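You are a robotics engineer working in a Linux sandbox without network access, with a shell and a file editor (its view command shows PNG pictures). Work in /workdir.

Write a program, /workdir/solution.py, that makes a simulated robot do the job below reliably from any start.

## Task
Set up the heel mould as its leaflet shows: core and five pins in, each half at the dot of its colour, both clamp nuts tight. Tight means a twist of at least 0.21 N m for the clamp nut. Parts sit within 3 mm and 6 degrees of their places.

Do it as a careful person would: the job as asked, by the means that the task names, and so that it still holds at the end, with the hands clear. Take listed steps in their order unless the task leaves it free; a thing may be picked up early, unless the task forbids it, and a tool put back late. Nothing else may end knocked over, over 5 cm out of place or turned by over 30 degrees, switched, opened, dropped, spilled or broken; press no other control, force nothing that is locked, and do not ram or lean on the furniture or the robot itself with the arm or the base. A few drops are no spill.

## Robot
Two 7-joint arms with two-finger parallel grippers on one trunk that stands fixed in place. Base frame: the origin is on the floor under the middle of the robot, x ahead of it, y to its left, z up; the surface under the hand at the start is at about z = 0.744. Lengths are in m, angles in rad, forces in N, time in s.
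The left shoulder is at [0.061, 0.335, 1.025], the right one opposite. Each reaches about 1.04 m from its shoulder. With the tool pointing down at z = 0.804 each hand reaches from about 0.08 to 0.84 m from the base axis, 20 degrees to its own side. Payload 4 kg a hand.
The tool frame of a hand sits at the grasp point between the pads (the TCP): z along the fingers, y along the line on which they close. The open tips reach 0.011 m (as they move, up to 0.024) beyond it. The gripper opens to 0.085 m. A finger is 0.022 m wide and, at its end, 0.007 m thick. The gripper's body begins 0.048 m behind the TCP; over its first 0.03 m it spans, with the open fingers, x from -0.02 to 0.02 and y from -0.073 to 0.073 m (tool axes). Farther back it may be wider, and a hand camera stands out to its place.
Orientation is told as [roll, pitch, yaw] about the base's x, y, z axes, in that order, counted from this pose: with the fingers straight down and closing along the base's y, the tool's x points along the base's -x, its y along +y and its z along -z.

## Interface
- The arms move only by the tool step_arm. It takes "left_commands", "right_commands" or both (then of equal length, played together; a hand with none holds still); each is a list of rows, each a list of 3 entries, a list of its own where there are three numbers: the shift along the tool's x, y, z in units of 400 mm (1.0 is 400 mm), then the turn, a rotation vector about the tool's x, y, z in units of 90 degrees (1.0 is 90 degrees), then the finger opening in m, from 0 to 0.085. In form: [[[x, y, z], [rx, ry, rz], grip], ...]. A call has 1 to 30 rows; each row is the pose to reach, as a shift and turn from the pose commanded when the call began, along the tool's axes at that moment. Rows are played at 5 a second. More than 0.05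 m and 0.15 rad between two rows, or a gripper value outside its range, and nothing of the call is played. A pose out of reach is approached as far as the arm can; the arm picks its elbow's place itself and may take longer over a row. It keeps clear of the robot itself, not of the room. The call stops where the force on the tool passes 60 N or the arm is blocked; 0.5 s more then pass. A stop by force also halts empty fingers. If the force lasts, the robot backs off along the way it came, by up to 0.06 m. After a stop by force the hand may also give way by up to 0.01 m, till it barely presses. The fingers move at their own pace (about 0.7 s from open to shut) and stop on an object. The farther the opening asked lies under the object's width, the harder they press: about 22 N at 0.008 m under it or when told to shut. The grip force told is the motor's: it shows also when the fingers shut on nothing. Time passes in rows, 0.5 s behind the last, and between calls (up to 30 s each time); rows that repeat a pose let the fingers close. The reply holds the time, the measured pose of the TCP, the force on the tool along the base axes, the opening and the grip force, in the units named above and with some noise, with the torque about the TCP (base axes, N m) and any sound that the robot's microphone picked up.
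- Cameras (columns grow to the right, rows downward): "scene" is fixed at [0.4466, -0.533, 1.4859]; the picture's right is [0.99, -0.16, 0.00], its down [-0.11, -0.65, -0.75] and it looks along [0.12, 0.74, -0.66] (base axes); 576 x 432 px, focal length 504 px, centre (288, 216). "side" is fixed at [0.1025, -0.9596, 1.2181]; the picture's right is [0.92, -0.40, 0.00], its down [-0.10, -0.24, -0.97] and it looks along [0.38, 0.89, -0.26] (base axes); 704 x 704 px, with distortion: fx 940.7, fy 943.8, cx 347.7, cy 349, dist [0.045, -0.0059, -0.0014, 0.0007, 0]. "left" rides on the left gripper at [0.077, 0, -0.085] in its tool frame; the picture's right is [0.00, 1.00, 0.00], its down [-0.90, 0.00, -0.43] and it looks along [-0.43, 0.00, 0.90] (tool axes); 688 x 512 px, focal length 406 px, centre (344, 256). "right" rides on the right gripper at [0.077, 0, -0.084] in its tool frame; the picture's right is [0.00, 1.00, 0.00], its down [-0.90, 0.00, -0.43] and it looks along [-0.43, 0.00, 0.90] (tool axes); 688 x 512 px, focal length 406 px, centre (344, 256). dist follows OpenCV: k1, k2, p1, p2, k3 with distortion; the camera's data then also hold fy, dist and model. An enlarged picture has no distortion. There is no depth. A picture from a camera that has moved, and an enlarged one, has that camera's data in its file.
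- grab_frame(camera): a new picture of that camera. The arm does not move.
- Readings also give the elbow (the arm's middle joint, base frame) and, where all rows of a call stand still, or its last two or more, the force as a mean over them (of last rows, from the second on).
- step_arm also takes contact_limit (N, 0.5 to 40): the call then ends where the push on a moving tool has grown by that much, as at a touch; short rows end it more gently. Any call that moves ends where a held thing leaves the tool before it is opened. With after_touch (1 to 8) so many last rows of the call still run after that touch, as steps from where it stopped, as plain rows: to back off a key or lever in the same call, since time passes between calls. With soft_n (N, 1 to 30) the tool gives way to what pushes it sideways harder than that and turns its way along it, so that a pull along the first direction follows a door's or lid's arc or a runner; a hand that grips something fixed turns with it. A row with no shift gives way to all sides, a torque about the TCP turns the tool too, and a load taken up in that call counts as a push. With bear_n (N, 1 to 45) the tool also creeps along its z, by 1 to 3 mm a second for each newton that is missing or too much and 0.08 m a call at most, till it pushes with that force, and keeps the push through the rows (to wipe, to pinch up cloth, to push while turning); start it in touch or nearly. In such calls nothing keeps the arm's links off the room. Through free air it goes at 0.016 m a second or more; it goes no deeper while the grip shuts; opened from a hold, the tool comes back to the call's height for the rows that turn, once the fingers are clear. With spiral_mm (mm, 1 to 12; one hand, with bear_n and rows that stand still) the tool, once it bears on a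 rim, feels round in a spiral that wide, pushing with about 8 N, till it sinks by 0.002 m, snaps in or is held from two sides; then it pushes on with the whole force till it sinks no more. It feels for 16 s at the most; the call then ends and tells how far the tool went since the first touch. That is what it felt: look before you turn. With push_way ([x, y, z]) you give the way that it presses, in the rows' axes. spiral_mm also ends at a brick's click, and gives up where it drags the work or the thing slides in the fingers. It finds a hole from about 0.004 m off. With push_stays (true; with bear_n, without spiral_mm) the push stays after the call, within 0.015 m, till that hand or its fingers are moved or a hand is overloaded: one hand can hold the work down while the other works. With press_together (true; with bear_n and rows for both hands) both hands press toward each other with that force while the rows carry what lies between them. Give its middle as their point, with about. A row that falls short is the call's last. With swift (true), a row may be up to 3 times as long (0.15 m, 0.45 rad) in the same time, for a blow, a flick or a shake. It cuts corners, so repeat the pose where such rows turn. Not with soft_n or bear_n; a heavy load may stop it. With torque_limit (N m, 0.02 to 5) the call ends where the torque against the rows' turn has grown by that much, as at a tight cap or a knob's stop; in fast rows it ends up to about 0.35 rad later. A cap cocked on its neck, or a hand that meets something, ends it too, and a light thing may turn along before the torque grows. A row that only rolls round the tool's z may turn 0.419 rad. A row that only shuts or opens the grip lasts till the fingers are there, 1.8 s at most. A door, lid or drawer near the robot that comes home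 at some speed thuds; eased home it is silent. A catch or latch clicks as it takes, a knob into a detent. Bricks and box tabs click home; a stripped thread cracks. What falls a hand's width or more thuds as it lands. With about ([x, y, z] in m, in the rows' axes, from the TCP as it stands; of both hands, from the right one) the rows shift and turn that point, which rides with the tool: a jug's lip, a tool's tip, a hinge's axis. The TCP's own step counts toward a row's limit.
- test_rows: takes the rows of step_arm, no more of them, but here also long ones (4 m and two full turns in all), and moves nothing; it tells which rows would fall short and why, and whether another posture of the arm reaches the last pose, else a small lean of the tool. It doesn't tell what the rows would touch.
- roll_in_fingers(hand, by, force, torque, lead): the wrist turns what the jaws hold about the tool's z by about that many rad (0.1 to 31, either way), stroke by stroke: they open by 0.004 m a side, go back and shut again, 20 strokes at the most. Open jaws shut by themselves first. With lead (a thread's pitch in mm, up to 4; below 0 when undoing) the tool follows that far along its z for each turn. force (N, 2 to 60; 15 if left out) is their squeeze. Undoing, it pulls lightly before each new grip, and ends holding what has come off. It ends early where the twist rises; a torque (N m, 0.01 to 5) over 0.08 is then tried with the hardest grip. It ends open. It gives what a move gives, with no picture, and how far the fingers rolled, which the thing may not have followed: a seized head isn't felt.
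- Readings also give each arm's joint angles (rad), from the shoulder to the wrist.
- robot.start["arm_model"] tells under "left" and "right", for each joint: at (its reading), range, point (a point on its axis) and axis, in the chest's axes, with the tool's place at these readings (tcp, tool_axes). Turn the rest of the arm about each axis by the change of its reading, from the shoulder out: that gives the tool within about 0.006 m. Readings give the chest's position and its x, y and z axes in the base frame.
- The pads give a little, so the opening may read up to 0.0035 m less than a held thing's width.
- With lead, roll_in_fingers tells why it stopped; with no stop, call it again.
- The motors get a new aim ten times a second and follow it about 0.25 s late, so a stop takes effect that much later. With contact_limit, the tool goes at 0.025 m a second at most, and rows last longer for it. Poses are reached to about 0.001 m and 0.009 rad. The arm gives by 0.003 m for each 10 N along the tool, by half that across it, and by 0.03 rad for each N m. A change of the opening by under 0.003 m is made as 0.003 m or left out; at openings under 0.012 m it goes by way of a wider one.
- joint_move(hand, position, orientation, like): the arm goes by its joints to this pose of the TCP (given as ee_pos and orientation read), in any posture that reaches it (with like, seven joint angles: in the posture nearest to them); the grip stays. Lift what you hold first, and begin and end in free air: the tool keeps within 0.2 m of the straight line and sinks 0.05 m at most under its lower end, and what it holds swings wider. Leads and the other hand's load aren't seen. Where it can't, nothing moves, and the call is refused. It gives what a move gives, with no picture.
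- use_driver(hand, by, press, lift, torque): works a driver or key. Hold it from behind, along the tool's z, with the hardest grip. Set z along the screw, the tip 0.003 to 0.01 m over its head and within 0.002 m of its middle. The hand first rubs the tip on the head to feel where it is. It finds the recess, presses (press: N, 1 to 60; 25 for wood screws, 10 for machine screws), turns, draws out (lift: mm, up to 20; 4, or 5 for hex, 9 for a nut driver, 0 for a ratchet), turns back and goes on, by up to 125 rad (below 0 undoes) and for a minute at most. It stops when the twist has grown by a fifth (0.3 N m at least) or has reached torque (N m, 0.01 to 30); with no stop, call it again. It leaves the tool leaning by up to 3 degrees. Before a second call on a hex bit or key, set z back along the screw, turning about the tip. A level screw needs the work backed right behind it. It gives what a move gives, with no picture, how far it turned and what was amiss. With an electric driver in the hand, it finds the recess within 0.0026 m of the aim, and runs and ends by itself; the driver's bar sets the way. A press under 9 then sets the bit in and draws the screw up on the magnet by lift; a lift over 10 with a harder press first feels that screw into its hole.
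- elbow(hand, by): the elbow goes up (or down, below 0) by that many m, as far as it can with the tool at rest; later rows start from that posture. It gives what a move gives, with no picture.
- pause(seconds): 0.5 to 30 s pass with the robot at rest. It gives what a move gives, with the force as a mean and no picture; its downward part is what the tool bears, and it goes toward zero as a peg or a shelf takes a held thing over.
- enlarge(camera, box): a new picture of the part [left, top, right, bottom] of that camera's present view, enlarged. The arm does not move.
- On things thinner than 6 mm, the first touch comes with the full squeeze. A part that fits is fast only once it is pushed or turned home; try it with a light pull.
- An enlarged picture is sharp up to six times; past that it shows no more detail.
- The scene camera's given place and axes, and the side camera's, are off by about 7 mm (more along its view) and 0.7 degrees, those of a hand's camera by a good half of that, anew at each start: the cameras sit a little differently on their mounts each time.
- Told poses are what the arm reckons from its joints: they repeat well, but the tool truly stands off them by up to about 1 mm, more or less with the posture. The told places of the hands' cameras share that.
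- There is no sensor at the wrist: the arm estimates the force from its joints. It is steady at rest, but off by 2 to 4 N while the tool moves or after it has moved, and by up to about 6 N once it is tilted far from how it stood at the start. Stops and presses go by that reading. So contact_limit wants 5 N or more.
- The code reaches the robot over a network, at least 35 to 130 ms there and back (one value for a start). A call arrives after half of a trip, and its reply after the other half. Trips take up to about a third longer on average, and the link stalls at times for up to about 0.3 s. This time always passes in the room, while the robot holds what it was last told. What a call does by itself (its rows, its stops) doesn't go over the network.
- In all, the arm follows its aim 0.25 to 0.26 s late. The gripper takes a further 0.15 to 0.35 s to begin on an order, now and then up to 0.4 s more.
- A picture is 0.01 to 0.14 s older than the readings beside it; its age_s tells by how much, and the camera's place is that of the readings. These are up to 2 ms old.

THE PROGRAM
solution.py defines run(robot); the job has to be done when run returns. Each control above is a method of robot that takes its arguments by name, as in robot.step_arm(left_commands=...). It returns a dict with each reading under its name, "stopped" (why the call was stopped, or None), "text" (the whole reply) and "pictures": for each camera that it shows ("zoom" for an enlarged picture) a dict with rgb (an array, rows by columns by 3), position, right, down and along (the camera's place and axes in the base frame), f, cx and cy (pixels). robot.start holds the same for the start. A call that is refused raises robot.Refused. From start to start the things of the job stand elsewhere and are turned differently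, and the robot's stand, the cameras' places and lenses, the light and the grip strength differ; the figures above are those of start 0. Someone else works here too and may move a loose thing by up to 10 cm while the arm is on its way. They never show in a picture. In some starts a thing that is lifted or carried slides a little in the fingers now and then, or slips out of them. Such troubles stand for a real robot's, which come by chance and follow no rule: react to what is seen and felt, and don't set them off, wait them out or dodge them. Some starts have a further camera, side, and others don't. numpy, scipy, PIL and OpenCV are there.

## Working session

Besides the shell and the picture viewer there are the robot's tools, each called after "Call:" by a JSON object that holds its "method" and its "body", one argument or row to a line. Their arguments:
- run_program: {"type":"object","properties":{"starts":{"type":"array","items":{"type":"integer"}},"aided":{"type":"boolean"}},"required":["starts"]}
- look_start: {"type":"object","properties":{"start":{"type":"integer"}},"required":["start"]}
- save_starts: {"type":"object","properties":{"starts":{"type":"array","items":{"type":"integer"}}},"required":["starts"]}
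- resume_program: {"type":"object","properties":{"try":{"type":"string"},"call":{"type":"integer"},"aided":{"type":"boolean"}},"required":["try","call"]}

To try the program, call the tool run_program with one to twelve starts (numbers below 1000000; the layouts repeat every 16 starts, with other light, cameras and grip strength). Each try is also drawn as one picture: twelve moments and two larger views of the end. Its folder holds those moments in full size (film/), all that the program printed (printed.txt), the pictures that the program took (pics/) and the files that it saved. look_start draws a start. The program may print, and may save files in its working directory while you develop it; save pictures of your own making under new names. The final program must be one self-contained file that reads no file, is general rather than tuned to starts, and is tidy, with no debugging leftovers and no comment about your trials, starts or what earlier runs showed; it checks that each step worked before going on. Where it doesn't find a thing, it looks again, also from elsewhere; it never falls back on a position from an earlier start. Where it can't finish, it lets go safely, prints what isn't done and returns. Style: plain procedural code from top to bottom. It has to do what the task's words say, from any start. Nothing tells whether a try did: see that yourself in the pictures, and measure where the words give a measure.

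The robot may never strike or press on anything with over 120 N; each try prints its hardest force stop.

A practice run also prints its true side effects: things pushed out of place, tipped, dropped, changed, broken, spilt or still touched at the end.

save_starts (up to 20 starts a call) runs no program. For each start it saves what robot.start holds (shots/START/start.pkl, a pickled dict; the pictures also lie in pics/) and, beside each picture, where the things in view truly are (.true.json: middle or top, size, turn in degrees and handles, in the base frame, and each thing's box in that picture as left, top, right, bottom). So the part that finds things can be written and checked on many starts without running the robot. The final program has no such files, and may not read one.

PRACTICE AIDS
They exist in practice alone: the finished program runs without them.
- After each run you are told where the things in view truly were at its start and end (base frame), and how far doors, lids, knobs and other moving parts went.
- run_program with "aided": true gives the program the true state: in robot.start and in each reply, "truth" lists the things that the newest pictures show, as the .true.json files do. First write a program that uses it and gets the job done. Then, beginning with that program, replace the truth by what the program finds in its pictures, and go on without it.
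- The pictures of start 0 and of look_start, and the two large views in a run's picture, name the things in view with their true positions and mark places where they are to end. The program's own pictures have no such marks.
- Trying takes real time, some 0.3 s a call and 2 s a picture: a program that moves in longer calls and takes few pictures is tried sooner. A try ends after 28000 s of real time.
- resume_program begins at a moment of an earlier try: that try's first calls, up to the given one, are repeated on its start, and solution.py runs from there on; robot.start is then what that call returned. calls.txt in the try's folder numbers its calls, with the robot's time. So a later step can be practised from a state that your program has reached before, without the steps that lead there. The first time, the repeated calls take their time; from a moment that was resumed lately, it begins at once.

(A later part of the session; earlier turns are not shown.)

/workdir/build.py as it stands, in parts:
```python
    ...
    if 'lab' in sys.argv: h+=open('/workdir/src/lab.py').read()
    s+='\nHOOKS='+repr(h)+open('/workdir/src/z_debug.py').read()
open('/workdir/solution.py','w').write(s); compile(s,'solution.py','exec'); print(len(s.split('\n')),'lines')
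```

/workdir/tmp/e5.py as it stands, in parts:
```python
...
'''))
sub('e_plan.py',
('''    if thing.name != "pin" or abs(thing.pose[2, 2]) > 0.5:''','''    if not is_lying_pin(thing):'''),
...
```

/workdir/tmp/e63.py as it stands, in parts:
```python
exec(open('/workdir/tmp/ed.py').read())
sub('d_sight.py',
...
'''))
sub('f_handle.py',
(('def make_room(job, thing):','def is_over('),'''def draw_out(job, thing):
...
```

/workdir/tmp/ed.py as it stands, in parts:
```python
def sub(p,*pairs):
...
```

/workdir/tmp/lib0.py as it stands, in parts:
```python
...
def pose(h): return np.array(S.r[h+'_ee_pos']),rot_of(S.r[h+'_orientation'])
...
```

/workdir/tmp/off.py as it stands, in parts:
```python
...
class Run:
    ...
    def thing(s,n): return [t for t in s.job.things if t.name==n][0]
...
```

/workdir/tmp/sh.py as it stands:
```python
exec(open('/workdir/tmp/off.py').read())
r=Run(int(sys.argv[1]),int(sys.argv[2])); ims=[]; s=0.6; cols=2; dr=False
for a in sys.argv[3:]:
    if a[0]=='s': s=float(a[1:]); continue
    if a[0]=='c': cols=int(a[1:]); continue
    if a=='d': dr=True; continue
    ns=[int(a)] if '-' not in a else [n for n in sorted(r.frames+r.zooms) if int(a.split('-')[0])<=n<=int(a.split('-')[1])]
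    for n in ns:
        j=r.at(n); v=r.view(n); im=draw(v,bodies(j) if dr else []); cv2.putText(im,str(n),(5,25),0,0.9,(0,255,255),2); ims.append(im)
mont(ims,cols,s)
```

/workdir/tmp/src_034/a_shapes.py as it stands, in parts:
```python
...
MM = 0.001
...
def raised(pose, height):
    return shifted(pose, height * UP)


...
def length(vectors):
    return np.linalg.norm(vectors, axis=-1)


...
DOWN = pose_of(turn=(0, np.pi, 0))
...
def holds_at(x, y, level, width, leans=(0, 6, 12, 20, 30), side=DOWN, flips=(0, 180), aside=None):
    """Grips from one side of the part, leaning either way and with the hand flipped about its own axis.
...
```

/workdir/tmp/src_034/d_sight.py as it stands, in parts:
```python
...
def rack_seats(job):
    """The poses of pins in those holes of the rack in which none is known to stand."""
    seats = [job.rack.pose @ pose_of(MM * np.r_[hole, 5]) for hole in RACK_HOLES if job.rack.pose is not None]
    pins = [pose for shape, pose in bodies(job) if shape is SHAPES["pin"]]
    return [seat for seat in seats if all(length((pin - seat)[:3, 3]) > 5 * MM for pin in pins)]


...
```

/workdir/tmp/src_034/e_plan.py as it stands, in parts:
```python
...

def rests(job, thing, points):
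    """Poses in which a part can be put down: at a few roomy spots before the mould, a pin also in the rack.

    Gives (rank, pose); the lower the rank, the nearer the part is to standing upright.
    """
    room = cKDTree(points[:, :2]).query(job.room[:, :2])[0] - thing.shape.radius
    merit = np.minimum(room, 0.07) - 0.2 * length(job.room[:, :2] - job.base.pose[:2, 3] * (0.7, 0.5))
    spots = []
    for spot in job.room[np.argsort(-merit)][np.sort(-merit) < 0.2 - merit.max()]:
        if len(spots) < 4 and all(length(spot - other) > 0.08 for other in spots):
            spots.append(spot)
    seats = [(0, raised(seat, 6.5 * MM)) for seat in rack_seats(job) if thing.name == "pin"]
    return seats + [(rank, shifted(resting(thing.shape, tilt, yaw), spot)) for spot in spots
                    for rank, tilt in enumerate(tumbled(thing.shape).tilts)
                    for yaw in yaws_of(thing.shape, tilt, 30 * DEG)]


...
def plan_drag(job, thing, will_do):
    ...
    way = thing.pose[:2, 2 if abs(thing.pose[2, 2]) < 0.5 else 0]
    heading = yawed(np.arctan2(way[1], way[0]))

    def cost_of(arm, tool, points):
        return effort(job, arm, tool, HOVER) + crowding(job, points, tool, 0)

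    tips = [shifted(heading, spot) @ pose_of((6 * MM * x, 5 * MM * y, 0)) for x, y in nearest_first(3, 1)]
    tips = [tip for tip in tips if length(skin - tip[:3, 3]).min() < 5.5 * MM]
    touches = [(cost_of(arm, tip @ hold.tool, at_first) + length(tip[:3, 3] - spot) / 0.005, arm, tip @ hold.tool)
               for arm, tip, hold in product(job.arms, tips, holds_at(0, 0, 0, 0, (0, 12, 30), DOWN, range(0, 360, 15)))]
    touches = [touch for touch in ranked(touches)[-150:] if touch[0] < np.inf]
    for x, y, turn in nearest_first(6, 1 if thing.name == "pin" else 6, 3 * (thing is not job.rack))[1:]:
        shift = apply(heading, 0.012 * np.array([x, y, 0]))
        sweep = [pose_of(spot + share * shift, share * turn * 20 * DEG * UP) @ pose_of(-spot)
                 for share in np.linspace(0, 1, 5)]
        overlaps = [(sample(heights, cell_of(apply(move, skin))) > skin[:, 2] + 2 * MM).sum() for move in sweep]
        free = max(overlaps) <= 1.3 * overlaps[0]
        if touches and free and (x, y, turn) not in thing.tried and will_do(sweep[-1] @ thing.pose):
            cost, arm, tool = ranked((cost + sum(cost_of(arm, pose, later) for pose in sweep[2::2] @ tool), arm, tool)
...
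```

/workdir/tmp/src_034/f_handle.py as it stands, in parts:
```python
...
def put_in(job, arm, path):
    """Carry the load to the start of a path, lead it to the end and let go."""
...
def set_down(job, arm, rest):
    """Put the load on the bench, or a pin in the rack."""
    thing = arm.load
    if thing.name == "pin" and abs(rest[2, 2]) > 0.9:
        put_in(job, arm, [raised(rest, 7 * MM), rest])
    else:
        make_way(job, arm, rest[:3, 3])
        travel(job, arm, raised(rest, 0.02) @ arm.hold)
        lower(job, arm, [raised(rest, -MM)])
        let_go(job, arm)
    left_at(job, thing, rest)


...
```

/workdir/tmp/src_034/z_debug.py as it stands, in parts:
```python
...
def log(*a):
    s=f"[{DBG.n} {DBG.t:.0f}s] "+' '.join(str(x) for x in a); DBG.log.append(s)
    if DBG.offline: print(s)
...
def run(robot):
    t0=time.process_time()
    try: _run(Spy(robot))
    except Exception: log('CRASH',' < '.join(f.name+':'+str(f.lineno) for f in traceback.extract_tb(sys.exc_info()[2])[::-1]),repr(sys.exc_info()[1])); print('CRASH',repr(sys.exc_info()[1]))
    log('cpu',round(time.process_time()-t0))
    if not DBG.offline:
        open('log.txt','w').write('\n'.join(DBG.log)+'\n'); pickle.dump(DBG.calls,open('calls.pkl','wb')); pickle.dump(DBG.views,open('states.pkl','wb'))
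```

```bash
cd /workdir && cat > tmp/e1.py <<'EOF'
exec(open('/workdir/tmp/ed.py').read())
sub('e_plan.py',
('''def rests(job, thing, points):''','''def spot_of(pose):
    return tuple(np.round(pose[:2, 3], 2))


def rests(job, thing, points):'''),
('''    Gives (rank, pose); the lower the rank, the nearer the part is to standing upright.
''','''    Gives (rank, pose); the rank grows the farther the part is from standing upright, and with each try at a hole.
'''),
('''    seats = [(0, raised(seat, 6.5 * MM)) for seat in rack_seats(job) if thing.name == "pin"]
''','''    seats = [(thing.tried.count(spot_of(seat)), raised(seat, 6.5 * MM))
             for seat in rack_seats(job) if thing.name == "pin"]
'''),
('''    touches = [(cost_of(arm, tip @ hold.tool, at_first) + length(tip[:3, 3] - spot) / 0.005, arm, tip @ hold.tool)
               for arm, tip, hold in product(job.arms, tips, holds_at(0, 0, 0, 0, (0, 12, 30), DOWN, range(0, 360, 15)))]
''','''    holds = holds_at(0, 0, 0, 0, (0, 12, 30), DOWN, range(0, 360, 15))
    touches = [(cost_of(arm, tip @ hold.tool, at_first) + length(tip[:3, 3] - spot) / 0.005, arm, tip @ hold.tool)
               for arm, tip, hold in product(job.arms, tips, holds)]
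'''))
sub('f_handle.py',
('''        put_in(job, arm, [raised(rest, 7 * MM), rest])
''','''        thing.tried.append(spot_of(rest))
        put_in(job, arm, [raised(rest, 7 * MM), rest])
'''))
sub('z_debug.py',("    log('cpu',round(time.process_time()-t0))","    import resource; log('cpu',round(time.process_time()-t0),'rss',resource.getrusage(0).ru_maxrss//1024)"))
EOF
python3 tmp/e1.py && python3 build.py && cat tmp/ds.sh; awk 'length>120{print FILENAME": "FNR}' src/[a-g]*.py
```

```text
2089 lines
#!/bin/bash
python3 /workdir/tmp/sum.py $1 | grep -v -E "SEEK|RELAY|DROP" | sed -E 's/ err .*//; s/\.0\b//g' | cut -c1-${2:-120} | grep -v -E "(SOUGHT|TRACED|FALLEN).* 0\.[789][0-9]?( |$)|SOUGHT pin 0.6|inspect .* False 0\.[012]|inspect pin False 0.[789]|hardest press of base, trunk or arm so far: [0-9]+ N( / stops so far: [0-9]+)? \| None|LINES \[\([3-9]"
src/b_vision.py: 278
src/drops.py: 6
src/drops.py: 9
src/drops.py: 14
src/drops.py: 24
```

Call:
{"method": "run_program", "body": {
  "starts": [42,45,43,32,33,35],
  "aided": true
}}

```text
start 42: the program ran to its end; ended at 3127 s after 1902 calls; force stops 0; side effects: none; picture: runs/035_start42/film.png
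truly, at the start (base frame, m): pocket core middle [0.606, 0.065, 0.746], turned 80.0 degrees; core pin middle [0.726, 0.004, 0.752], turned -81.0 degrees; core pin middle [0.731, -0.028, 0.752], turned -81.0 degrees; core pin middle [0.736, -0.06, 0.752], turned -81.0 degrees; core pin middle [0.741, -0.091, 0.752], turned -81.0 degrees; core pin middle [0.746, -0.123, 0.752], turned -81.0 degrees; chase frame middle [0.599, -0.283, 0.739], turned -8.0 degrees; red dot mould half middle [0.532, 0.176, 0.745], turned 94.0 degrees; blue dot mould half middle [0.702, 0.168, 0.745], turned 35.0 degrees; top plate middle [0.617, 0.294, 0.739], turned 8.0 degrees; sprue bush middle [0.488, -0.36, 0.745], turned 115.0 degrees; clamp nut middle [0.432, -0.124, 0.741], turned -91.0 degrees; clamp nut middle [0.42, -0.226, 0.741], turned 101.0 degrees; red block heel middle [0.49, -0.489, 0.755], turned -84.0 degrees; red block heel middle [0.575, -0.497, 0.755], turned -116.0 degrees; gold trim plate middle [0.647, -0.435, 0.736], turned -81.0 degrees
truly, at the end (base frame, m): pocket core middle [0.599, -0.07, 0.762], turned 172.0 degrees; core pin middle [0.726, 0.004, 0.752], turned -81.0 degrees; core pin middle [0.731, -0.028, 0.752], turned -81.0 degrees; core pin middle [0.736, -0.06, 0.752], turned -81.0 degrees; core pin middle [0.741, -0.091, 0.752], turned -81.0 degrees; core pin middle [0.746, -0.123, 0.752], turned -81.0 degrees; chase frame middle [0.599, -0.283, 0.739], turned -8.0 degrees; red dot mould half middle [0.532, 0.176, 0.745], turned 94.0 degrees; blue dot mould half middle [0.702, 0.168, 0.745], turned 35.0 degrees; top plate middle [0.617, 0.294, 0.739], turned 8.0 degrees; sprue bush middle [0.488, -0.36, 0.745], turned 115.0 degrees; clamp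 nut middle [0.432, -0.124, 0.741], turned -91.0 degrees; clamp nut middle [0.42, -0.226, 0.741], turned 101.0 degrees; red block heel middle [0.49, -0.489, 0.755], turned -84.0 degrees; red block heel middle [0.575, -0.497, 0.755], turned -116.0 degrees; gold trim plate middle [0.647, -0.435, 0.736], turned -81.0 degrees

start 45: the program ran to its end; ended at 1159 s after 559 calls; force stops 0; side effects: none; picture: runs/035_start45/film.png
truly, at the start (base frame, m): pocket core middle [0.327, -0.08, 0.763], turned 149.0 degrees; core pin middle [0.709, -0.011, 0.77], turned -96.0 degrees; core pin middle [0.706, -0.043, 0.77], turned -96.0 degrees; core pin middle [0.703, -0.075, 0.77], turned -96.0 degrees; core pin middle [0.7, -0.107, 0.77], turned -96.0 degrees; core pin middle [0.696, -0.139, 0.77], turned -96.0 degrees; chase frame middle [0.615, -0.346, 0.756], turned 1.0 degrees; red dot mould half middle [0.528, 0.09, 0.763], turned -76.0 degrees; blue dot mould half middle [0.652, 0.09, 0.763], turned 120.0 degrees; top plate middle [0.637, 0.244, 0.757], turned -135.0 degrees; sprue bush middle [0.528, 0.007, 0.762], turned -98.0 degrees; clamp nut middle [0.403, -0.096, 0.759], turned 75.0 degrees; clamp nut middle [0.401, -0.304, 0.759], turned -29.0 degrees; red block heel middle [0.495, -0.533, 0.772], turned -79.0 degrees; red block heel middle [0.58, -0.534, 0.772], turned -111.0 degrees; gold trim plate middle [0.646, -0.464, 0.754], turned -76.0 degrees
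truly, at the end (base frame, m): pocket core middle [0.56, -0.11, 0.773], turned -91.0 degrees; core pin middle [0.543, -0.125, 0.775], turned -151.0 degrees; core pin middle [0.576, -0.125, 0.775], turned -106.0 degrees; core pin middle [0.559, -0.135, 0.775], turned -91.0 degrees; core pin middle [0.543, -0.093, 0.775], turned 29.0 degrees; core pin middle [0.578, -0.093, 0.775], turned -91.0 degrees; chase frame middle [0.56, -0.114, 0.778], turned -91.0 degrees; red dot mould half middle [0.539, -0.113, 0.785], turned -91.0 degrees; blue dot mould half middle [0.58, -0.114, 0.785], turned -91.0 degrees; top plate middle [0.561, -0.114, 0.805], turned -91.0 degrees; sprue bush middle [0.561, -0.114, 0.811], turned -131.0 degrees; clamp nut middle [0.559, -0.178, 0.821], turned -56.0 degrees; clamp nut middle [0.561, -0.048, 0.821], turned 77.0 degrees; red block heel middle [0.495, -0.533, 0.772], turned -79.0 degrees; red block heel middle [0.58, -0.534, 0.772], turned -111.0 degrees; gold trim plate middle [0.646, -0.464, 0.754], turned -76.0 degrees

start 43: the program ran to its end; ended at 1538 s after 802 calls; force stops 0; side effects: none; picture: runs/035_start43/film.png
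truly, at the start (base frame, m): pocket core middle [0.436, 0.047, 0.755], turned -20.0 degrees; core pin middle [0.774, -0.067, 0.762], turned -104.0 degrees; core pin middle [0.767, -0.098, 0.762], turned -104.0 degrees; core pin middle [0.759, -0.129, 0.762], turned -104.0 degrees; core pin middle [0.752, -0.16, 0.762], turned -104.0 degrees; core pin middle [0.744, -0.191, 0.762], turned -104.0 degrees; chase frame middle [0.613, -0.315, 0.749], turned -14.0 degrees; red dot mould half middle [0.518, -0.023, 0.755], turned -133.0 degrees; blue dot mould half middle [0.732, 0.06, 0.755], turned -113.0 degrees; top plate middle [0.698, 0.245, 0.749], turned 61.0 degrees; sprue bush middle [0.738, -0.421, 0.755], turned -138.0 degrees; clamp nut middle [0.468, -0.122, 0.751], turned 149.0 degrees; clamp nut middle [0.439, -0.273, 0.751], turned -4.0 degrees; red block heel middle [0.534, -0.558, 0.765], turned -83.0 degrees; red block heel middle [0.618, -0.564, 0.765], turned -115.0 degrees; gold trim plate middle [0.689, -0.5, 0.746], turned -80.0 degrees
truly, at the end (base frame, m): pocket core middle [0.63, -0.14, 0.765], turned -95.0 degrees; core pin middle [0.627, -0.166, 0.767], turned 159.0 degrees; core pin middle [0.645, -0.156, 0.767], turned -110.0 degrees; core pin middle [0.612, -0.154, 0.767], turned -140.0 degrees; core pin middle [0.614, -0.122, 0.767], turned 145.0 degrees; core pin middle [0.649, -0.125, 0.767], turned -95.0 degrees; chase frame middle [0.629, -0.144, 0.771], turned -95.0 degrees; red dot mould half middle [0.608, -0.143, 0.777], turned -95.0 degrees; blue dot mould half middle [0.649, -0.146, 0.777], turned -95.0 degrees; top plate middle [0.629, -0.144, 0.797], turned -95.0 degrees; sprue bush middle [0.629, -0.144, 0.804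], turned 25.0 degrees; clamp nut middle [0.635, -0.079, 0.813], turned -142.0 degrees; clamp nut middle [0.624, -0.209, 0.813], turned 4.0 degrees; red block heel middle [0.534, -0.558, 0.765], turned -83.0 degrees; red block heel middle [0.618, -0.564, 0.765], turned -115.0 degrees; gold trim plate middle [0.689, -0.5, 0.746], turned -80.0 degrees

start 32: the program ran to its end; ended at 1105 s after 536 calls; force stops 0; side effects: none; picture: runs/035_start32/film.png
truly, at the start (base frame, m): pocket core middle [0.493, 0.177, 0.752], turned 151.0 degrees; core pin middle [0.775, 0.202, 0.759], turned -87.0 degrees; core pin middle [0.776, 0.171, 0.759], turned -87.0 degrees; core pin middle [0.778, 0.139, 0.759], turned -87.0 degrees; core pin middle [0.78, 0.107, 0.759], turned -87.0 degrees; core pin middle [0.781, 0.075, 0.759], turned -87.0 degrees; chase frame middle [0.683, -0.115, 0.746], turned -4.0 degrees; red dot mould half middle [0.517, 0.416, 0.752], turned -39.0 degrees; blue dot mould half middle [0.615, 0.282, 0.752], turned -158.0 degrees; top plate middle [0.744, 0.474, 0.746], turned 57.0 degrees; sprue bush middle [0.725, 0.198, 0.75], turned 99.0 degrees; clamp nut middle [0.462, 0.098, 0.748], turned 144.0 degrees; clamp nut middle [0.474, 0.019, 0.748], turned 29.0 degrees
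truly, at the end (base frame, m): pocket core middle [0.638, 0.103, 0.762], turned -85.0 degrees; core pin middle [0.622, 0.088, 0.764], turned -100.0 degrees; core pin middle [0.655, 0.09, 0.764], turned -55.0 degrees; core pin middle [0.64, 0.078, 0.764], turned -84.0 degrees; core pin middle [0.618, 0.119, 0.764], turned 34.0 degrees; core pin middle [0.653, 0.121, 0.764], turned 35.0 degrees; chase frame middle [0.637, 0.1, 0.768], turned -85.0 degrees; red dot mould half middle [0.617, 0.098, 0.774], turned -85.0 degrees; blue dot mould half middle [0.657, 0.102, 0.774], turned -85.0 degrees; top plate middle [0.638, 0.1, 0.794], turned 95.0 degrees; sprue bush middle [0.638, 0.1, 0.801], turned 21.0 degrees; clamp nut middle [0.632, 0.165, 0.81], turned -124.0 degrees; clamp nut middle [0.643, 0.035, 0.81], turned 11.0 degrees; red block heel middle [0.612, -0.324, 0.762], turned -73.0 degrees; red block heel middle [0.697, -0.316, 0.762], turned -105.0 degrees; gold trim plate middle [0.756, -0.241, 0.743], turned -70.0 degrees

start 33: the program ran to its end; ended at 1223 s after 566 calls; force stops 0; side effects: none; picture: runs/035_start33/film.png
truly, at the start (base frame, m): pocket core middle [0.554, 0.128, 0.744], turned -16.0 degrees; core pin middle [0.728, -0.024, 0.751], turned -91.0 degrees; core pin middle [0.727, -0.056, 0.751], turned -91.0 degrees; core pin middle [0.727, -0.088, 0.751], turned -91.0 degrees; core pin middle [0.726, -0.12, 0.751], turned -91.0 degrees; core pin middle [0.726, -0.152, 0.751], turned -91.0 degrees; chase frame middle [0.574, -0.284, 0.738], turned -6.0 degrees; red dot mould half middle [0.627, 0.129, 0.744], turned -85.0 degrees; blue dot mould half middle [0.744, 0.035, 0.744], turned 162.0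 degrees; top plate middle [0.367, 0.052, 0.738], turned -76.0 degrees; sprue bush middle [0.546, -0.399, 0.744], turned 176.0 degrees; clamp nut middle [0.47, -0.154, 0.74], turned -82.0 degrees; clamp nut middle [0.414, -0.247, 0.74], turned 84.0 degrees; red block heel middle [0.492, -0.516, 0.754], turned -84.0 degrees; bush stand middle [0.739, -0.23, 0.741], turned -96.0 degrees; gold trim plate middle [0.649, -0.462, 0.735], turned -81.0 degrees
truly, at the end (base frame, m): pocket core middle [0.597, -0.102, 0.754], turned -96.0 degrees; core pin middle [0.579, -0.114, 0.756], turned -142.0 degrees; core pin middle [0.612, -0.118, 0.756], turned -96.0 degrees; core pin middle [0.594, -0.126, 0.756], turned -82.0 degrees; core pin middle [0.581, -0.083, 0.756], turned -81.0 degrees; core pin middle [0.616, -0.086, 0.756], turned -80.0 degrees; chase frame middle [0.596, -0.105, 0.76], turned -96.0 degrees; red dot mould half middle [0.576, -0.103, 0.766], turned -96.0 degrees; blue dot mould half middle [0.616, -0.106, 0.766], turned -96.0 degrees; top plate middle [0.596, -0.105, 0.786], turned -96.0 degrees; sprue bush middle [0.597, -0.105, 0.793], turned -155.0 degrees; clamp nut middle [0.59, -0.169, 0.802], turned -96.0 degrees; clamp nut middle [0.603, -0.04, 0.802], turned 173.0 degrees; red block heel middle [0.492, -0.516, 0.754], turned -84.0 degrees; red block heel middle [0.577, -0.525, 0.754], turned -116.0 degrees; gold trim plate middle [0.649, -0.462, 0.735], turned -81.0 degrees

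start 35: the program ran to its end; ended at 1270 s after 647 calls; force stops 0; side effects: none; picture: runs/035_start35/film.png
truly, at the start (base frame, m): pocket core middle [0.557, 0.257, 0.758], turned -103.0 degrees; core pin middle [0.758, 0.262, 0.765], turned -83.0 degrees; core pin middle [0.762, 0.23, 0.765], turned -83.0 degrees; core pin middle [0.766, 0.198, 0.765], turned -83.0 degrees; core pin middle [0.77, 0.166, 0.765], turned -83.0 degrees; core pin middle [0.774, 0.135, 0.765], turned -83.0 degrees; chase frame middle [0.767, -0.188, 0.752], turned 2.0 degrees; red dot mould half middle [0.661, 0.238, 0.758], turned -113.0 degrees; blue dot mould half middle [0.759, 0.385, 0.758], turned 179.0 degrees; top plate middle [0.574, 0.47, 0.752], turned -51.0 degrees; sprue bush middle [0.54, 0.022, 0.758], turned -138.0 degrees; clamp nut middle [0.461, -0.055, 0.754], turned -54.0 degrees; clamp nut middle [0.45, -0.114, 0.754], turned -169.0 degrees; red block heel middle [0.613, -0.362, 0.768], turned -76.0 degrees; core pin rack middle [0.766, 0.198, 0.753], turned -83.0 degrees
truly, at the end (base frame, m): pocket core middle [0.662, 0.063, 0.768], turned -88.0 degrees; core pin middle [0.646, 0.047, 0.77], turned -171.0 degrees; core pin middle [0.663, 0.038, 0.77], turned -105.0 degrees; core pin middle [0.644, 0.079, 0.77], turned 29.0 degrees; core pin middle [0.679, 0.08, 0.77], turned -88.0 degrees; chase frame middle [0.662, 0.059, 0.774], turned 92.0 degrees; red dot mould half middle [0.641, 0.059, 0.78], turned -89.0 degrees; blue dot mould half middle [0.682, 0.059, 0.78], turned -89.0 degrees; top plate middle [0.663, 0.058, 0.8], turned 91.0 degrees; sprue bush middle [0.663, 0.058, 0.806], turned -148.0 degrees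; clamp nut middle [0.66, 0.124, 0.816], turned 29.0 degrees; clamp nut middle [0.664, -0.006, 0.816], turned 155.0 degrees; red block heel middle [0.613, -0.362, 0.768], turned -76.0 degrees; red block heel middle [0.698, -0.36, 0.768], turned -108.0 degrees; gold trim plate middle [0.762, -0.288, 0.749], turned -73.0 degrees; core pin rack middle [0.766, 0.198, 0.753], turned -83.0 degrees
```

```bash
cd /workdir; head -75 runs/035_start42/log.txt | cut -c1-190; tail -3 runs/035_start42/log.txt; for s in 45 43 32 33 35; do tail -2 runs/035_start$s/log.txt; done
```

```text
[30 47s] cal left (595.4 -77.7 754.2 | -0.0 -0.0 -96.2) (1.6 -1.5 6.8 | -0.2 -0.0 0.2)
[57 92s] cal right (594.8 -77.5 754.3 | -0.0 -0.0 -96.3) (-0.5 -0.3 -5.7 | 0.2 0.1 0.2)
[64 105s]  visit 0
[75 117s]  visit 1
[85 126s]  visit 2
[95 143s]  visit 3
[105 158s]  visit 4
[113 165s]  visit 5
[120 170s]  visit 6
[129 182s]  visit 7
[129 182s] base plate 0.0 (595.1 -77.6 754.2 | -0.0 -0.0 -96.2) 
[129 182s] pin rack 0.96 (735.5 -59.9 732.2 | 0.0 0.0 98.8) 
[129 182s] chase frame 0.9 (597.3 -283.1 732.3 | 0.0 -0.0 171.6) err [-1.7 -0.1 -0.2] tilt 0 yaw -8.0
[129 182s] red half 0.91 (512.6 174.1 731.9 | 0.0 0.0 94.3) err [ 0.4 -0.5 -0.1] tilt 0 yaw 94.0
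[129 182s] blue half 0.79 (713.7 150.7 731.9 | -0.0 0.0 34.8) err [ 0.4 -1.  -0.1] tilt 0 yaw 35.0
[129 182s] top plate 0.94 (616.6 293.2 732.2 | 0.0 -0.0 7.8) err [-0.4 -0.8  0.2] tilt 0 yaw 8.0
[129 182s] bush stand 0.92 (736.8 -203.7 732.3 | 0.0 0.0 83.6) err [-1.2 -0.7  0.3] tilt 0 yaw -96.0
[129 182s] clamp nut 0.99 (419.2 -226.0 732.1 | 0.0 0.0 49.2) err [-0.8 -0.   0.1] tilt 0 yaw 101.0
[129 182s] sprue bush 0.9 (486.8 -359.7 731.9 | -0.0 0.0 -0.0) err [-1.2  0.3 -0.3] tilt 0 yaw 115.0
[129 182s] core 0.8 (605.7 68.9 732.2 | -0.0 0.0 80.1) err [-0.9  0.4 -0.8] tilt 0 yaw 80.0
[129 182s] pin 0.0 (745.3 -123.2 737.2 | 0.0 0.0 98.8) err [-0.7 -0.2  0.2] tilt 0 yaw -81.0
[129 182s] clamp nut 0.99 (431.0 -123.9 732.0 | -0.0 0.0 11.5) err [-1.   0.1  0. ] tilt 0 yaw -91.0
[129 182s] pin 0.0 (740.4 -91.5 737.2 | 0.0 0.0 98.8) err [-0.6 -0.5  0.2] tilt 0 yaw -81.0
[129 182s] pin 0.0 (735.5 -59.9 737.2 | 0.0 0.0 98.8) err [-0.5  0.1  0.2] tilt 0 yaw -81.0
[129 182s] pin 0.0 (730.6 -28.3 737.2 | 0.0 0.0 98.8) err [-0.4 -0.3  0.2] tilt 0 yaw -81.0
[129 182s] pin 0.0 (725.7 3.3 737.2 | 0.0 0.0 98.8) err [-0.3 -0.7  0.2] tilt 0 yaw -81.0
[129 182s] PLAN core right final 0.0254 (605.2 66.0 769.8 | 0.0 -0.0 -99.9) (595.4 -74.6 779.8 | 0.0 0.0 83.8)
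[137 199s]  again core 0.7 (0.1 0.1 0.0 | -0.0 0.0 -0.0) err [-1.   0.5 -0.8] tilt 0 yaw 80.0
[140 206s]  picked 0.0255 0.0255 33.9
[144 214s]   < step_arm stopped in row 8 (right hand): the held thing left the tool; the commanded pose is now the measured one | stopped in row 8 (right hand): the held thing left the tool;
[144 214s] PRINT Setback: the core slipped out of the fingers.
[144 214s]  SEEK core [595. -76.  98.]
[151 220s]  inspect core False 0.28 (-0.5 -0.0 8.9 | -1.0 3.9 1.8) err [-3.4 -3.5  2.3] tilt 90 yaw 174.0
[156 232s]  again pin rack 0.99 (-0.1 -0.5 -0.0 | -0.0 0.0 0.2) 
[161 236s]  visit 5
[164 239s]  visit 4
[168 244s]  visit 6
[177 256s]  visit 7
[185 268s]  visit 1
[191 274s]  visit 0
[196 281s]  visit 2
[207 296s]  visit 3
[229 330s]  FALLEN core 0.78 [600. -70. 757.] [598. -71. 762.]
[229 330s]  SOUGHT core 0.78 (596.9 -57.6 759.2 | -89.6 42.4 174.4) err [-0.8  0.2 -0.3] tilt 90 yaw 174.0
[229 330s]  DRAG core left (601.8 -73.3 805.0 | 0.0 0.0 159.1) (581.6 -35.0 805.0 | 0.0 0.0 -160.9) to (567.8 -26.1 759.2 | -89.6 42.4 -145.6)
[236 361s]  SEEK core [568. -26.  27.]
[244 371s]  visit 5
[247 374s]  visit 4
[251 379s]  visit 6
[260 392s]  visit 7
[268 404s]  visit 1
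[274 410s]  visit 0
[279 416s]  visit 2
[290 431s]  visit 3
[312 465s]  FALLEN core 0.83 [600. -70. 757.] [598. -70. 762.]
[312 465s]  SOUGHT core 0.83 (597.0 -56.6 759.4 | -90.8 40.4 173.5) err [-0.6  0.2 -0.5] tilt 89 yaw 173.0
[312 465s]  DRAG core right (603.1 -68.3 804.7 | 0.0 0.0 69.1) (531.4 -60.9 804.7 | 0.0 0.0 69.1) to (525.4 -49.2 759.4 | -90.8 40.4 173.5)
[321 509s]   < step_arm stopped in row 15 (right hand): the force on the tool changed by as much as was asked; the commanded pose now lies on the row's line, as far along as the tool got | s
[323 516s]  SEEK core [525. -49.  27.]
[334 536s]  visit 5
[337 539s]  visit 4
[341 544s]  visit 6
[346 551s]   < step_arm left hand out of reach, approached as far as the arm can: row 3 (row 3: joint 6 at its end (1 is at the shoulder); short by 0.002 m and 0.07 rad) | None
[347 552s]   < step_arm left hand out of reach, approached as far as the arm can: row 2 (row 2: joint 6 at its end (1 is at the shoulder); short by 0.003 m and 0.105 rad) | None
[348 553s]   < step_arm left hand out of reach, approached as far as the arm can: row 2 (row 2: joint 6 at its end (1 is at the shoulder); short by 0.002 m and 0.14 rad) | None
[349 555s]   < step_arm left hand out of reach, approached as far as the arm can: row 7 (row 7: joint 6 at its end (1 is at the shoulder); short by 0.002 m and 0.122 rad) | None
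[351 558s]  visit 7
[359 571s]  visit 1
[365 576s]  visit 0
[371 582s]  visit 2
[382 596s]  visit 3
[406 631s]  FALLEN core 0.82 [600. -70. 757.] [599. -70. 762.]
[406 631s]  SOUGHT core 0.82 (597.6 -56.7 759.9 | -90.7 43.6 173.2) err [-0.3 -0.9  0.2] tilt 89 yaw 173.0
[406 631s]  DRAG core left (602.3 -68.2 805.6 | 0.0 0.0 158.7) (570.5 -28.4 805.6 | 0.0 0.0 -161.3) to (559.4 -22.6 759.9 | -90.7 43.6 -146.8)
[413 664s]  SEEK core [559. -23.  28.]
[1897 3088s] PRINT Setback: the core is out of the fingers' reach.
[1902 3127s] PRINT Not done: core, pin, pin, pin, pin, pin, chase frame, red half, blue half, top plate, sprue bush, clamp nut, clamp nut, tightening the nuts.
[1902 3127s] cpu 723 rss 329
[559 1159s] PRINT The heel mould is set up.
[559 1159s] cpu 44 rss 210
[802 1538s] PRINT The heel mould is set up.
[802 1538s] cpu 87 rss 275
[536 1105s] PRINT The heel mould is set up.
[536 1105s] cpu 41 rss 211
[566 1223s] PRINT The heel mould is set up.
[566 1223s] cpu 51 rss 248
[647 1270s] PRINT The heel mould is set up.
[647 1270s] cpu 58 rss 220
```

```bash
cd /workdir && cat src/b_vision.py
```

```text
# ---------------------------------------------------------------- pictures

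DIRECTIONS = 12
SURE, GOOD, LIKELY = 0.78, 0.68, 0.55
BENCH_CHROMA = np.float32([-0.155, -0.12])


def told_pose(picture):
    axes = np.stack([picture["right"], picture["down"], picture["along"]], axis=1)
    return pose_of(picture["position"], Rotation.from_matrix(axes).as_rotvec())


def chroma_of(image):
    """Red and blue, each as the logarithm of its ratio to green."""
    levels = np.log(image + 6.0)
    return levels[..., ::2] - levels[..., 1:2]


def view_of(picture, arm, opening):
    """A hand camera's picture, with its corrected pose and the fingers that stand in it."""
    told = told_pose(picture)
    return Record(image=cv2.GaussianBlur(picture["rgb"].astype(np.float32), (0, 0), 0.8),
                  told=told, pose=told @ arm.correction, tool=told @ inverse(arm.mount),
                  f=picture["f"], centre=np.array([picture["cx"], picture["cy"]]) - 0.5,
                  size=np.array(picture["rgb"].shape[1::-1]), fingers=fingers_shape(opening),
                  bench_chroma=arm.bench_chroma, masks={}, responses={})


def project(view, points):
    local = (points - view.pose[:3, 3]) @ view.pose[:3, :3]
    return local[..., :2] / np.maximum(local[..., 2:], 0.01) * view.f + view.centre


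def unproject(view, pixel, height):
    ray = view.pose[:3, :3] @ np.r_[(pixel - view.centre) / view.f, 1]
    return view.pose[:3, 3] + ray * (height - view.pose[2, 3]) / min(ray[2], -0.05)


def pixel_size(view, point):
    return max((point - view.pose[:3, 3]) @ view.pose[:3, 2], 0.03) / view.f


def in_picture(view, pixels):
    return ((pixels > 3) & (pixels < view.size - 4)).all(axis=-1)


def sample(image, pixels):
    columns = np.clip(np.rint(pixels[..., 0]), 0, image.shape[1] - 1).astype(int)
    rows = np.clip(np.rint(pixels[..., 1]), 0, image.shape[0] - 1).astype(int)
    return image[rows, columns]


def mask_of(view, colour):
    """Pixels of a colour, judged against the bench's green to take out the colour cast, which glare lacks."""
    if not view.masks:
        glare = np.clip((view.image[..., 1:2] - 220) / 30, 0, 1)
        red, blue = np.moveaxis(chroma_of(view.image) - (1 - glare) * view.bench_chroma - glare * BENCH_CHROMA, 2, 0)
        purple, warm = red + blue, red - blue
        view.masks.update(
            bench=(purple < 0.15) & (warm > -0.14) & (warm < 0.18),
            grey=(purple > 0.15) & (warm > -0.12) & (warm < 0.22),
            red=(red > 0.38) & (purple > 0.42), blue=(warm < -0.12) & (blue > 0.17),
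            brass=(warm > 0.2) & (purple < 0.12) | (glare[..., 0] > 0.6) & (red < 0.38),
            wood=(red > 0.27) & (blue < -0.02) & (purple > 0.06) & (purple < 0.42))
    return view.masks[colour]


def silhouette(view, bodies):
    """Pixels covered by any of the (shape, pose) bodies."""
    mask = np.zeros(view.image.shape[:2], np.uint8)
    for shape, pose in bodies:
        for solid in shape.solids:
            pixels = np.clip(project(view, apply(pose, solid.corners)), -5000, 5000)
            cv2.fillConvexPoly(mask, cv2.convexHull(np.rint(pixels).astype(np.int32)), 1)
    return mask > 0


def disc(radius):
    return cv2.getStructuringElement(cv2.MORPH_ELLIPSE, (2 * int(radius) + 1,) * 2)


def grown(mask, radius):
    return cv2.dilate(mask.astype(np.uint8), disc(radius)) > 0


def hidden(eye, points, bodies):
    """Which points have one of the (shape, pose) bodies between them and the eye."""
    result = np.zeros(len(points), bool)
    sight = unit(points - eye)
    for shape, pose in bodies:
        towards = apply(pose, shape.middle) - eye
        near = np.flatnonzero(towards @ towards - (sight @ towards) ** 2 < shape.radius ** 2)
        if not len(near):
            continue
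        starts = (points[near] - pose[:3, 3]) @ pose[:3, :3]
        rays = (eye - points[near]) @ pose[:3, :3]
        for solid in shape.solids:
            outside = starts @ solid.planes[:, :3].T + solid.planes[:, 3] + 0.2 * MM
            rates = rays @ solid.planes[:, :3].T + 1e-12
            crossing = -outside / rates
            enters = np.where(rates < 0, crossing, 0).max(axis=1)
            leaves = np.where(rates > 0, crossing, 1).min(axis=1)
            result[near] |= enters < leaves
    return result


def in_sight(view, points, bodies):
    return (in_picture(view, project(view, points))
            & ~hidden(view.pose[:3, 3], points, [(view.fingers, view.tool), *bodies]))


def visible_edges(view, shape, pose, others):
    """The edge points in sight, their pixels and picture normals, and the share that is in sight."""
    eye = (view.pose[:3, 3] - pose[:3, 3]) @ pose[:3, :3]
    rows = [shape.edges if pose[2, 2] > -0.5 else shape.underside]
    for x, y, radius, low, high in shape.posts:
        span = max(np.hypot(eye[0] - x, eye[1] - y), radius, 1e-6)
        bearing, aside = np.arctan2(eye[1] - y, eye[0] - x), np.arccos(radius / span)
        rows += [[(x + radius * np.cos(angle), y + radius * np.sin(angle), z, 0, 0, 1)
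                  for z in np.arange(low + 0.5 * MM, high, 1.5 * MM if radius else 4 * MM)]
                 for angle in (bearing - aside, bearing + aside)]
    edges = np.vstack(rows)
    edges = edges[~hidden(eye, edges[:, :3], [(shape, np.eye(4))])]
    points = apply(pose, edges[:, :3])
    seen = in_sight(view, points, others)
    points, tangents = points[seen], edges[seen, 3:] @ pose[:3, :3].T
    pixels = project(view, points)
    along = unit(project(view, points + 0.1 * MM * tangents) - pixels)
    return points, pixels, along[:, ::-1] * (-1, 1), seen.sum() / max(len(seen), 1)


def edge_offsets(view, pixels, normals, span):
    """Distance along each normal to the likeliest edge within span pixels, and its strength."""
    steps = np.arange(-np.ceil(2 * span) - 2, np.ceil(2 * span) + 3) / 2
    profile = 0
    for aside in (-1.5, 0, 1.5):
        start = pixels + aside * normals[:, ::-1] * (1, -1)
        spots = (start[:, None] + steps[:, None] * normals[:, None]).astype(np.float32)
        profile = profile + cv2.remap(view.image, spots, None, cv2.INTER_LINEAR,
                                      borderMode=cv2.BORDER_REPLICATE) / 3
    slope = length(profile[:, 2:] - profile[:, :-2])
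    before, here, after, steps = slope[:, :-2], slope[:, 1:-1], slope[:, 2:], steps[2:-2]
    merit = ((here >= before) & (here > after)) * np.sqrt(here) * np.exp(-(steps / span) ** 2)
    best = np.arange(len(pixels)), merit.argmax(axis=1)
    bend = np.minimum(before[best] - 2 * here[best] + after[best], -1e-6)
    fine = np.clip(0.25 * (before[best] - after[best]) / bend, -0.5, 0.5)
    return steps[best[1]] + fine, here[best] * (merit[best] > 0)


def fit(views, shape, pose, others, spread, span, axes=None):
    """Refine a pose on the pictures' edges, which are sought span metres around the model's.

    spread: how far the pose may shift along and turn about the axes (upright ones if not given).
    """
    axes = pose_of(apply(pose, shape.middle)) if axes is None else axes
    spread, start, change = np.array(spread), inverse(axes) @ pose, np.zeros(6)
    for share in (1, 1, 0.7, 0.5, 0.35, 0.25, 0.2):
        rows, errors = [], []
        for view in views:
            points, pixels, normals, _ = visible_edges(view, shape, pose, others)
            if len(points) < 6:
                continue
            size = pixel_size(view, points.mean(0))
            within = max(share * span / size, 0.4 * MM / size, 1.5)
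            offsets, strengths = edge_offsets(view, pixels, normals, within)
            depths = (points - view.pose[:3, 3]) @ view.pose[:3, 2]
            pull = np.c_[normals * view.f, -(normals * (pixels - view.centre)).sum(1)] / depths[:, None]
            pull = pull @ view.pose[:3, :3].T @ axes[:3, :3]
            row = np.c_[pull, np.cross(apply(inverse(axes), points), pull)] * spread
            rows.append(row[strengths > 4] / (0.4 * within))
            errors.append(offsets[strengths > 4] / (0.4 * within))
        if not rows:
            break
        rows, errors, step = np.vstack(rows), np.concatenate(errors), np.zeros(6)
        for _ in range(5):
            weighted = rows.T / (1 + (errors - rows @ step) ** 2) ** 2
            step = np.linalg.solve(weighted @ rows + np.eye(6), weighted @ errors - change)
        change += step
        pose = axes @ pose_of(*(change * spread).reshape(2, 3)) @ start
    return pose


def grain_of(shape):
    """The detail at which a part is first searched."""
    return max(shape.radius / 40, 0.5 * MM)


def edge_response(view, scale):
    """How much each pixel of the shrunken picture looks like an edge, for each direction."""
    if scale not in view.responses:
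        small = cv2.resize(view.image, None, fx=scale, fy=scale, interpolation=cv2.INTER_AREA)
        dx, dy = (cv2.Sobel(small, cv2.CV_32F, *order) / 8 for order in ((1, 0), (0, 1)))
        cos, sin = (dx * dx - dy * dy).sum(2), 2 * (dx * dy).sum(2)
        power = np.hypot(cos, sin) + 1e-6
        strength = np.sqrt(power) / (np.sqrt(power) + 8)
        view.responses[scale] = np.stack([
            cv2.GaussianBlur(strength * (0.5 + (cos * np.cos(a) + sin * np.sin(a)) / (2 * power)) ** 6, (0, 0), 0.7)
            for a in np.arange(DIRECTIONS, dtype=np.float32) * 2 * np.pi / DIRECTIONS])
    return view.responses[scale]


def slide(view, shape, pose, others, span):
    """Shift a pose level, by up to span, to where its edges match best. Gives (match, pose)."""
    _, pixels, normals, share = visible_edges(view, shape, pose, others)
    if len(pixels) < 8:
        return 0.0, pose
    middle = apply(pose, shape.middle)
    size = pixel_size(view, middle)
    scale = min(1.0, 2 ** (round(2 * np.log2(size / grain_of(shape))) / 2))
    response = edge_response(view, scale)
    limit = int(np.ceil(span / size * scale))
    steps = np.arange(-limit, limit + 1)
    columns, rows = np.rint((pixels + 0.5) * scale - 0.5).astype(int).T
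    ways = np.rint(np.arctan2(normals[:, 1], normals[:, 0]) / np.pi * DIRECTIONS).astype(int) % DIRECTIONS
    rows = np.clip(rows[:, None] + steps, 0, response.shape[1] - 1)
    columns = np.clip(columns[:, None] + steps, 0, response.shape[2] - 1)
    match = response[ways[:, None, None], rows[:, :, None], columns[:, None, :]].mean(axis=0)
    row, column = np.unravel_index(match.argmax(), match.shape)
    spot = unproject(view, project(view, middle) + steps[[column, row]] / scale, middle[2])
    return match.max() * share ** 0.3, shifted(pose, spot - middle)


def rating(view, shape, pose, others):
    """How well the picture's edges bear out the part at this pose (0 to 1), and the share in sight."""
    points, pixels, normals, share = visible_edges(view, shape, pose, others)
    if len(points) < 8:
        return 0.0, 0.0
    slack = 0.6 + 0.25 * MM / pixel_size(view, points.mean(0))
    offsets, strengths = edge_offsets(view, pixels, normals, 2.5 * slack)
    return np.mean((abs(offsets) < slack) * np.clip(strengths / 4 - 0.5, 0, 1)), share


def colouring(view, shape, pose, others):
    """How well the colours fit (0 to 1): the part and its dots have theirs, and its surroundings another."""
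    mask, score = mask_of(view, shape.colour), 1.0
    tops = apply(pose, shape.skin[shape.normals @ pose[2, :3] > 0.4])
    tops = tops[::len(tops) // 150 + 1]
    tops = tops[in_sight(view, tops, [(shape, pose), *others])]
    if len(tops):
        score *= min(1.0, sample(mask, project(view, tops)).mean() / 0.7)
    for point, colour in shape.dots if pose[2, 2] > 0.5 else ():
        spot = apply(pose, point[None])
        if in_sight(view, spot, others)[0] and not sample(mask_of(view, colour), project(view, spot))[0]:
            score *= 0.3
    margin = 1.5 + 1.5 * MM / pixel_size(view, apply(pose, shape.middle))
    inner = grown(silhouette(view, [(shape, pose)]), margin)
    around = grown(inner, margin) & ~inner & ~silhouette(view, others)
    return score * (1 - mask[around].mean() ** 2) if around.any() else score


def level_spread(shape, height=0.1 * MM, tilt=1e-4):
    return [5 * MM, 5 * MM, height, tilt, tilt, 2 * MM / shape.radius]


def patches(view, colour, radius, height, others):
    """Points at that height where the picture has a patch of this colour and size; stripes come last."""
    mask = mask_of(view, colour) & ~grown(silhouette(view, [(view.fingers, view.tool), *others]), 2)
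    pixels = radius / pixel_size(view, unproject(view, view.size / 2, height))
    scale = min(1.0, 5 / pixels)
    small = cv2.resize(mask.astype(np.float32), None, fx=scale, fy=scale, interpolation=cv2.INTER_AREA)
    near, far = (cv2.GaussianBlur(small, (0, 0), width * pixels * scale, borderType=cv2.BORDER_CONSTANT)
                 for width in (0.6, 1.2))
    contrast = near - far
    xx, xy, yy = (cv2.Sobel(near, cv2.CV_32F, 2 - order, order) for order in range(3))
    striped = np.minimum(np.hypot(xx - yy, 2 * xy) / (abs(xx + yy) + 1e-6), 1)
    rows, columns = np.nonzero((contrast == cv2.dilate(contrast, disc(3))) & (contrast > 0.04))
    order = np.argsort(-(contrast * (1 - far) * (1.3 - striped))[rows, columns])[:12]
    return [unproject(view, (np.array([columns[i], rows[i]]) + 0.5) / scale - 0.5, height) for i in order]


def trial_poses(shape, tilt):
    return [resting(shape, tilt, yaw) for yaw in yaws_of(shape, tilt, np.clip(0.005 / shape.radius, 5 * DEG, 12 * DEG))]


def bodies_near(bodies, point, distance):
    return [(shape, pose) for shape, pose in bodies if length(apply(pose, shape.middle) - point) < shape.radius + distance]


def match(view, shape, spot, floor, others, doubt=0.3 * MM):
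    """The best (score, pose) of a part that rests at height floor with its anchor near the spot."""
    anchor, _, radius = shape.anchor
    others = bodies_near(others, spot, shape.radius + 0.03)
    found = [(0.0, None)]
    for tilt in shape.tilts:
        guesses = []
        for pose in trial_poses(shape, tilt):
            pose = shifted(pose, np.r_[(spot - apply(pose, anchor))[:2], floor])
            guesses.append(slide(view, shape, pose, others, max(0.4 * radius + 3 * grain_of(shape), 0.01)))
        for likeness, pose in ranked(guesses)[:3]:
            if likeness > 0.15:
                pose = fit([view], shape, pose, others, level_spread(shape, doubt), 3 * grain_of(shape))
                score, share = rating(view, shape, pose, others)
                found.append((score * min(1, share / 0.8) * colouring(view, shape, pose, others), pose))
        if ranked(found)[0][0] > SURE + 0.1:
            break
    return ranked(found)[0]


def ranked(entries):
    return sorted(entries, key=lambda entry: -entry[0])


def detect(view, shape, floor, others, doubt=0.3 * MM):
    """Places where the part may rest on a surface at height floor, as (score, pose), best first."""
    anchor, colour, radius = shape.anchor
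    spots = patches(view, colour, radius, floor + apply(resting(shape, shape.tilts[0], 0), anchor)[2], others)
    return ranked(match(view, shape, spot, floor, others, doubt) for spot in spots)
```

```bash
cd /workdir && export OMP_NUM_THREADS=1 OPENBLAS_NUM_THREADS=1 && python3 tmp/sh.py 35 42 145-151 208-229 s0.62 c3; grep -E "DRAG|SOUGHT|PRINT|PLAN" runs/035_start42/log.txt | cut -c1-170 | tail -48
```

```text
[129 182s] PLAN core right final 0.0254 (605.2 66.0 769.8 | 0.0 -0.0 -99.9) (595.4 -74.6 779.8 | 0.0 0.0 83.8)
[144 214s] PRINT Setback: the core slipped out of the fingers.
[229 330s]  SOUGHT core 0.78 (596.9 -57.6 759.2 | -89.6 42.4 174.4) err [-0.8  0.2 -0.3] tilt 90 yaw 174.0
[229 330s]  DRAG core left (601.8 -73.3 805.0 | 0.0 0.0 159.1) (581.6 -35.0 805.0 | 0.0 0.0 -160.9) to (567.8 -26.1 759.2 | -89.6 42.4 -145.6)
[312 465s]  SOUGHT core 0.83 (597.0 -56.6 759.4 | -90.8 40.4 173.5) err [-0.6  0.2 -0.5] tilt 89 yaw 173.0
[312 465s]  DRAG core right (603.1 -68.3 804.7 | 0.0 0.0 69.1) (531.4 -60.9 804.7 | 0.0 0.0 69.1) to (525.4 -49.2 759.4 | -90.8 40.4 173.5)
[406 631s]  SOUGHT core 0.82 (597.6 -56.7 759.9 | -90.7 43.6 173.2) err [-0.3 -0.9  0.2] tilt 89 yaw 173.0
[406 631s]  DRAG core left (602.3 -68.2 805.6 | 0.0 0.0 158.7) (570.5 -28.4 805.6 | 0.0 0.0 -161.3) to (559.4 -22.6 759.9 | -90.7 43.6 -146.8)
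[493 769s]  SOUGHT core 0.88 (594.7 -82.3 758.9 | 89.1 41.5 173.4) err [-0.3  0.3 -0.6] tilt 89 yaw 173.0
[493 769s]  DRAG core right (603.0 -68.1 804.7 | 0.0 -0.0 69.0) (531.4 -60.6 804.7 | 0.0 -0.0 69.0) to (523.1 -74.8 758.9 | 89.1 41.5 173.4)
[591 938s]  SOUGHT core 0.79 (597.4 -56.5 759.6 | -90.8 41.4 173.3) err [-0.3 -0.8 -0.1] tilt 89 yaw 173.0
[591 938s]  DRAG core right (603.0 -68.2 805.1 | 0.0 0.0 173.9) (563.4 -100.1 805.1 | 0.0 0.0 -166.1) to (554.1 -91.1 759.6 | -90.8 41.4 -166.7)
[689 1098s]  SOUGHT core 0.78 (594.7 -82.5 759.8 | 90.0 42.1 173.2) err [-0.2 -0.9  0.2] tilt 89 yaw 173.0
[689 1098s]  DRAG core left (603.0 -68.1 805.5 | 0.0 -0.0 158.2) (583.4 -29.5 805.5 | -0.0 -0.0 -161.8) to (586.3 -45.9 759.8 | 90.0 42.1 -146.8)
[775 1238s]  SOUGHT core 0.78 (597.1 -57.5 759.3 | -89.7 42.2 174.0) err [-0.6 -0.7 -0.3] tilt 90 yaw 174.0
[775 1238s]  DRAG core left (602.0 -73.3 805.0 | 0.0 0.0 158.9) (583.3 -23.0 805.0 | 0.0 0.0 -161.1) to (569.4 -14.0 759.3 | -89.7 42.2 -146.0)
[866 1384s]  SOUGHT core 0.81 (594.1 -84.1 759.5 | 90.8 40.7 174.7) err [-0.8 -0.4 -1.3] tilt 90 yaw 174.0
[866 1384s]  DRAG core right (602.3 -73.9 804.9 | 0.0 -0.0 174.1) (562.8 -106.0 804.9 | 0.0 0.0 -165.9) to (558.6 -118.4 759.5 | 90.8 40.7 -165.3)
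[959 1538s]  SOUGHT core 0.81 (597.3 -56.7 759.1 | -90.5 43.4 173.6) err [-0.5  0.1 -0.5] tilt 89 yaw 173.0
[959 1538s]  DRAG core left (602.2 -68.2 804.8 | 0.0 0.0 173.9) (531.9 -48.6 804.8 | 0.0 0.0 173.9) to (527.0 -37.2 759.1 | -90.5 43.4 173.6)
[1048 1685s]  SOUGHT core 0.87 (594.4 -82.7 758.1 | 89.2 51.6 172.9) err [-0.9 -0.  -1. ] tilt 89 yaw 172.0
[1048 1685s] PRINT Setback: the core is out of the fingers' reach.
[1142 1838s]  SOUGHT core 0.88 (598.0 -57.0 758.3 | -90.5 52.9 173.4) err [-0.3 -0.2 -0.9] tilt 89 yaw 172.0
[1142 1838s] PRINT Setback: the core is out of the fingers' reach.
[1236 1996s]  SOUGHT core 0.86 (594.5 -82.5 758.0 | 88.7 51.3 172.7) err [-0.9  0.2 -1. ] tilt 89 yaw 172.0
[1236 1996s] PRINT Setback: the core is out of the fingers' reach.
[1331 2152s]  SOUGHT core 0.86 (594.9 -82.9 757.9 | 89.4 52.5 173.0) err [-0.4 -0.3 -1.1] tilt 89 yaw 172.0
[1331 2152s] PRINT Setback: the core is out of the fingers' reach.
[1425 2307s]  SOUGHT core 0.88 (597.4 -56.7 758.1 | -92.4 51.4 171.7) err [-0.8  0.1 -1.5] tilt 89 yaw 172.0
[1425 2307s] PRINT Setback: the core is out of the fingers' reach.
[1520 2462s]  SOUGHT core 0.93 (597.7 -56.8 757.8 | -91.3 52.2 172.3) err [-0.7  0.  -1.6] tilt 89 yaw 172.0
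[1520 2462s] PRINT Setback: the core is out of the fingers' reach.
[1614 2618s]  SOUGHT core 0.78 (597.4 -56.6 758.3 | -91.3 53.2 172.6) err [-0.9  0.2 -1. ] tilt 89 yaw 172.0
[1614 2618s] PRINT Setback: the core is out of the fingers' reach.
[1710 2775s]  SOUGHT core 0.87 (597.5 -56.6 758.0 | -91.7 52.0 172.5) err [-0.7  0.2 -1.4] tilt 89 yaw 172.0
[1710 2775s] PRINT Setback: the core is out of the fingers' reach.
[1802 2931s]  SOUGHT core 0.86 (597.7 -56.7 758.3 | -91.3 53.0 172.5) err [-0.6  0.1 -1.1] tilt 89 yaw 172.0
[1802 2931s] PRINT Setback: the core is out of the fingers' reach.
[1897 3088s]  SOUGHT core 0.87 (597.7 -56.4 758.2 | -92.0 52.7 172.1) err [-0.6  0.3 -1.2] tilt 89 yaw 172.0
[1897 3088s] PRINT Setback: the core is out of the fingers' reach.
[1902 3127s] PRINT Not done: core, pin, pin, pin, pin, pin, chase frame, red half, blue half, top plate, sprue bush, clamp nut, clamp nut, tightening the nuts.
```

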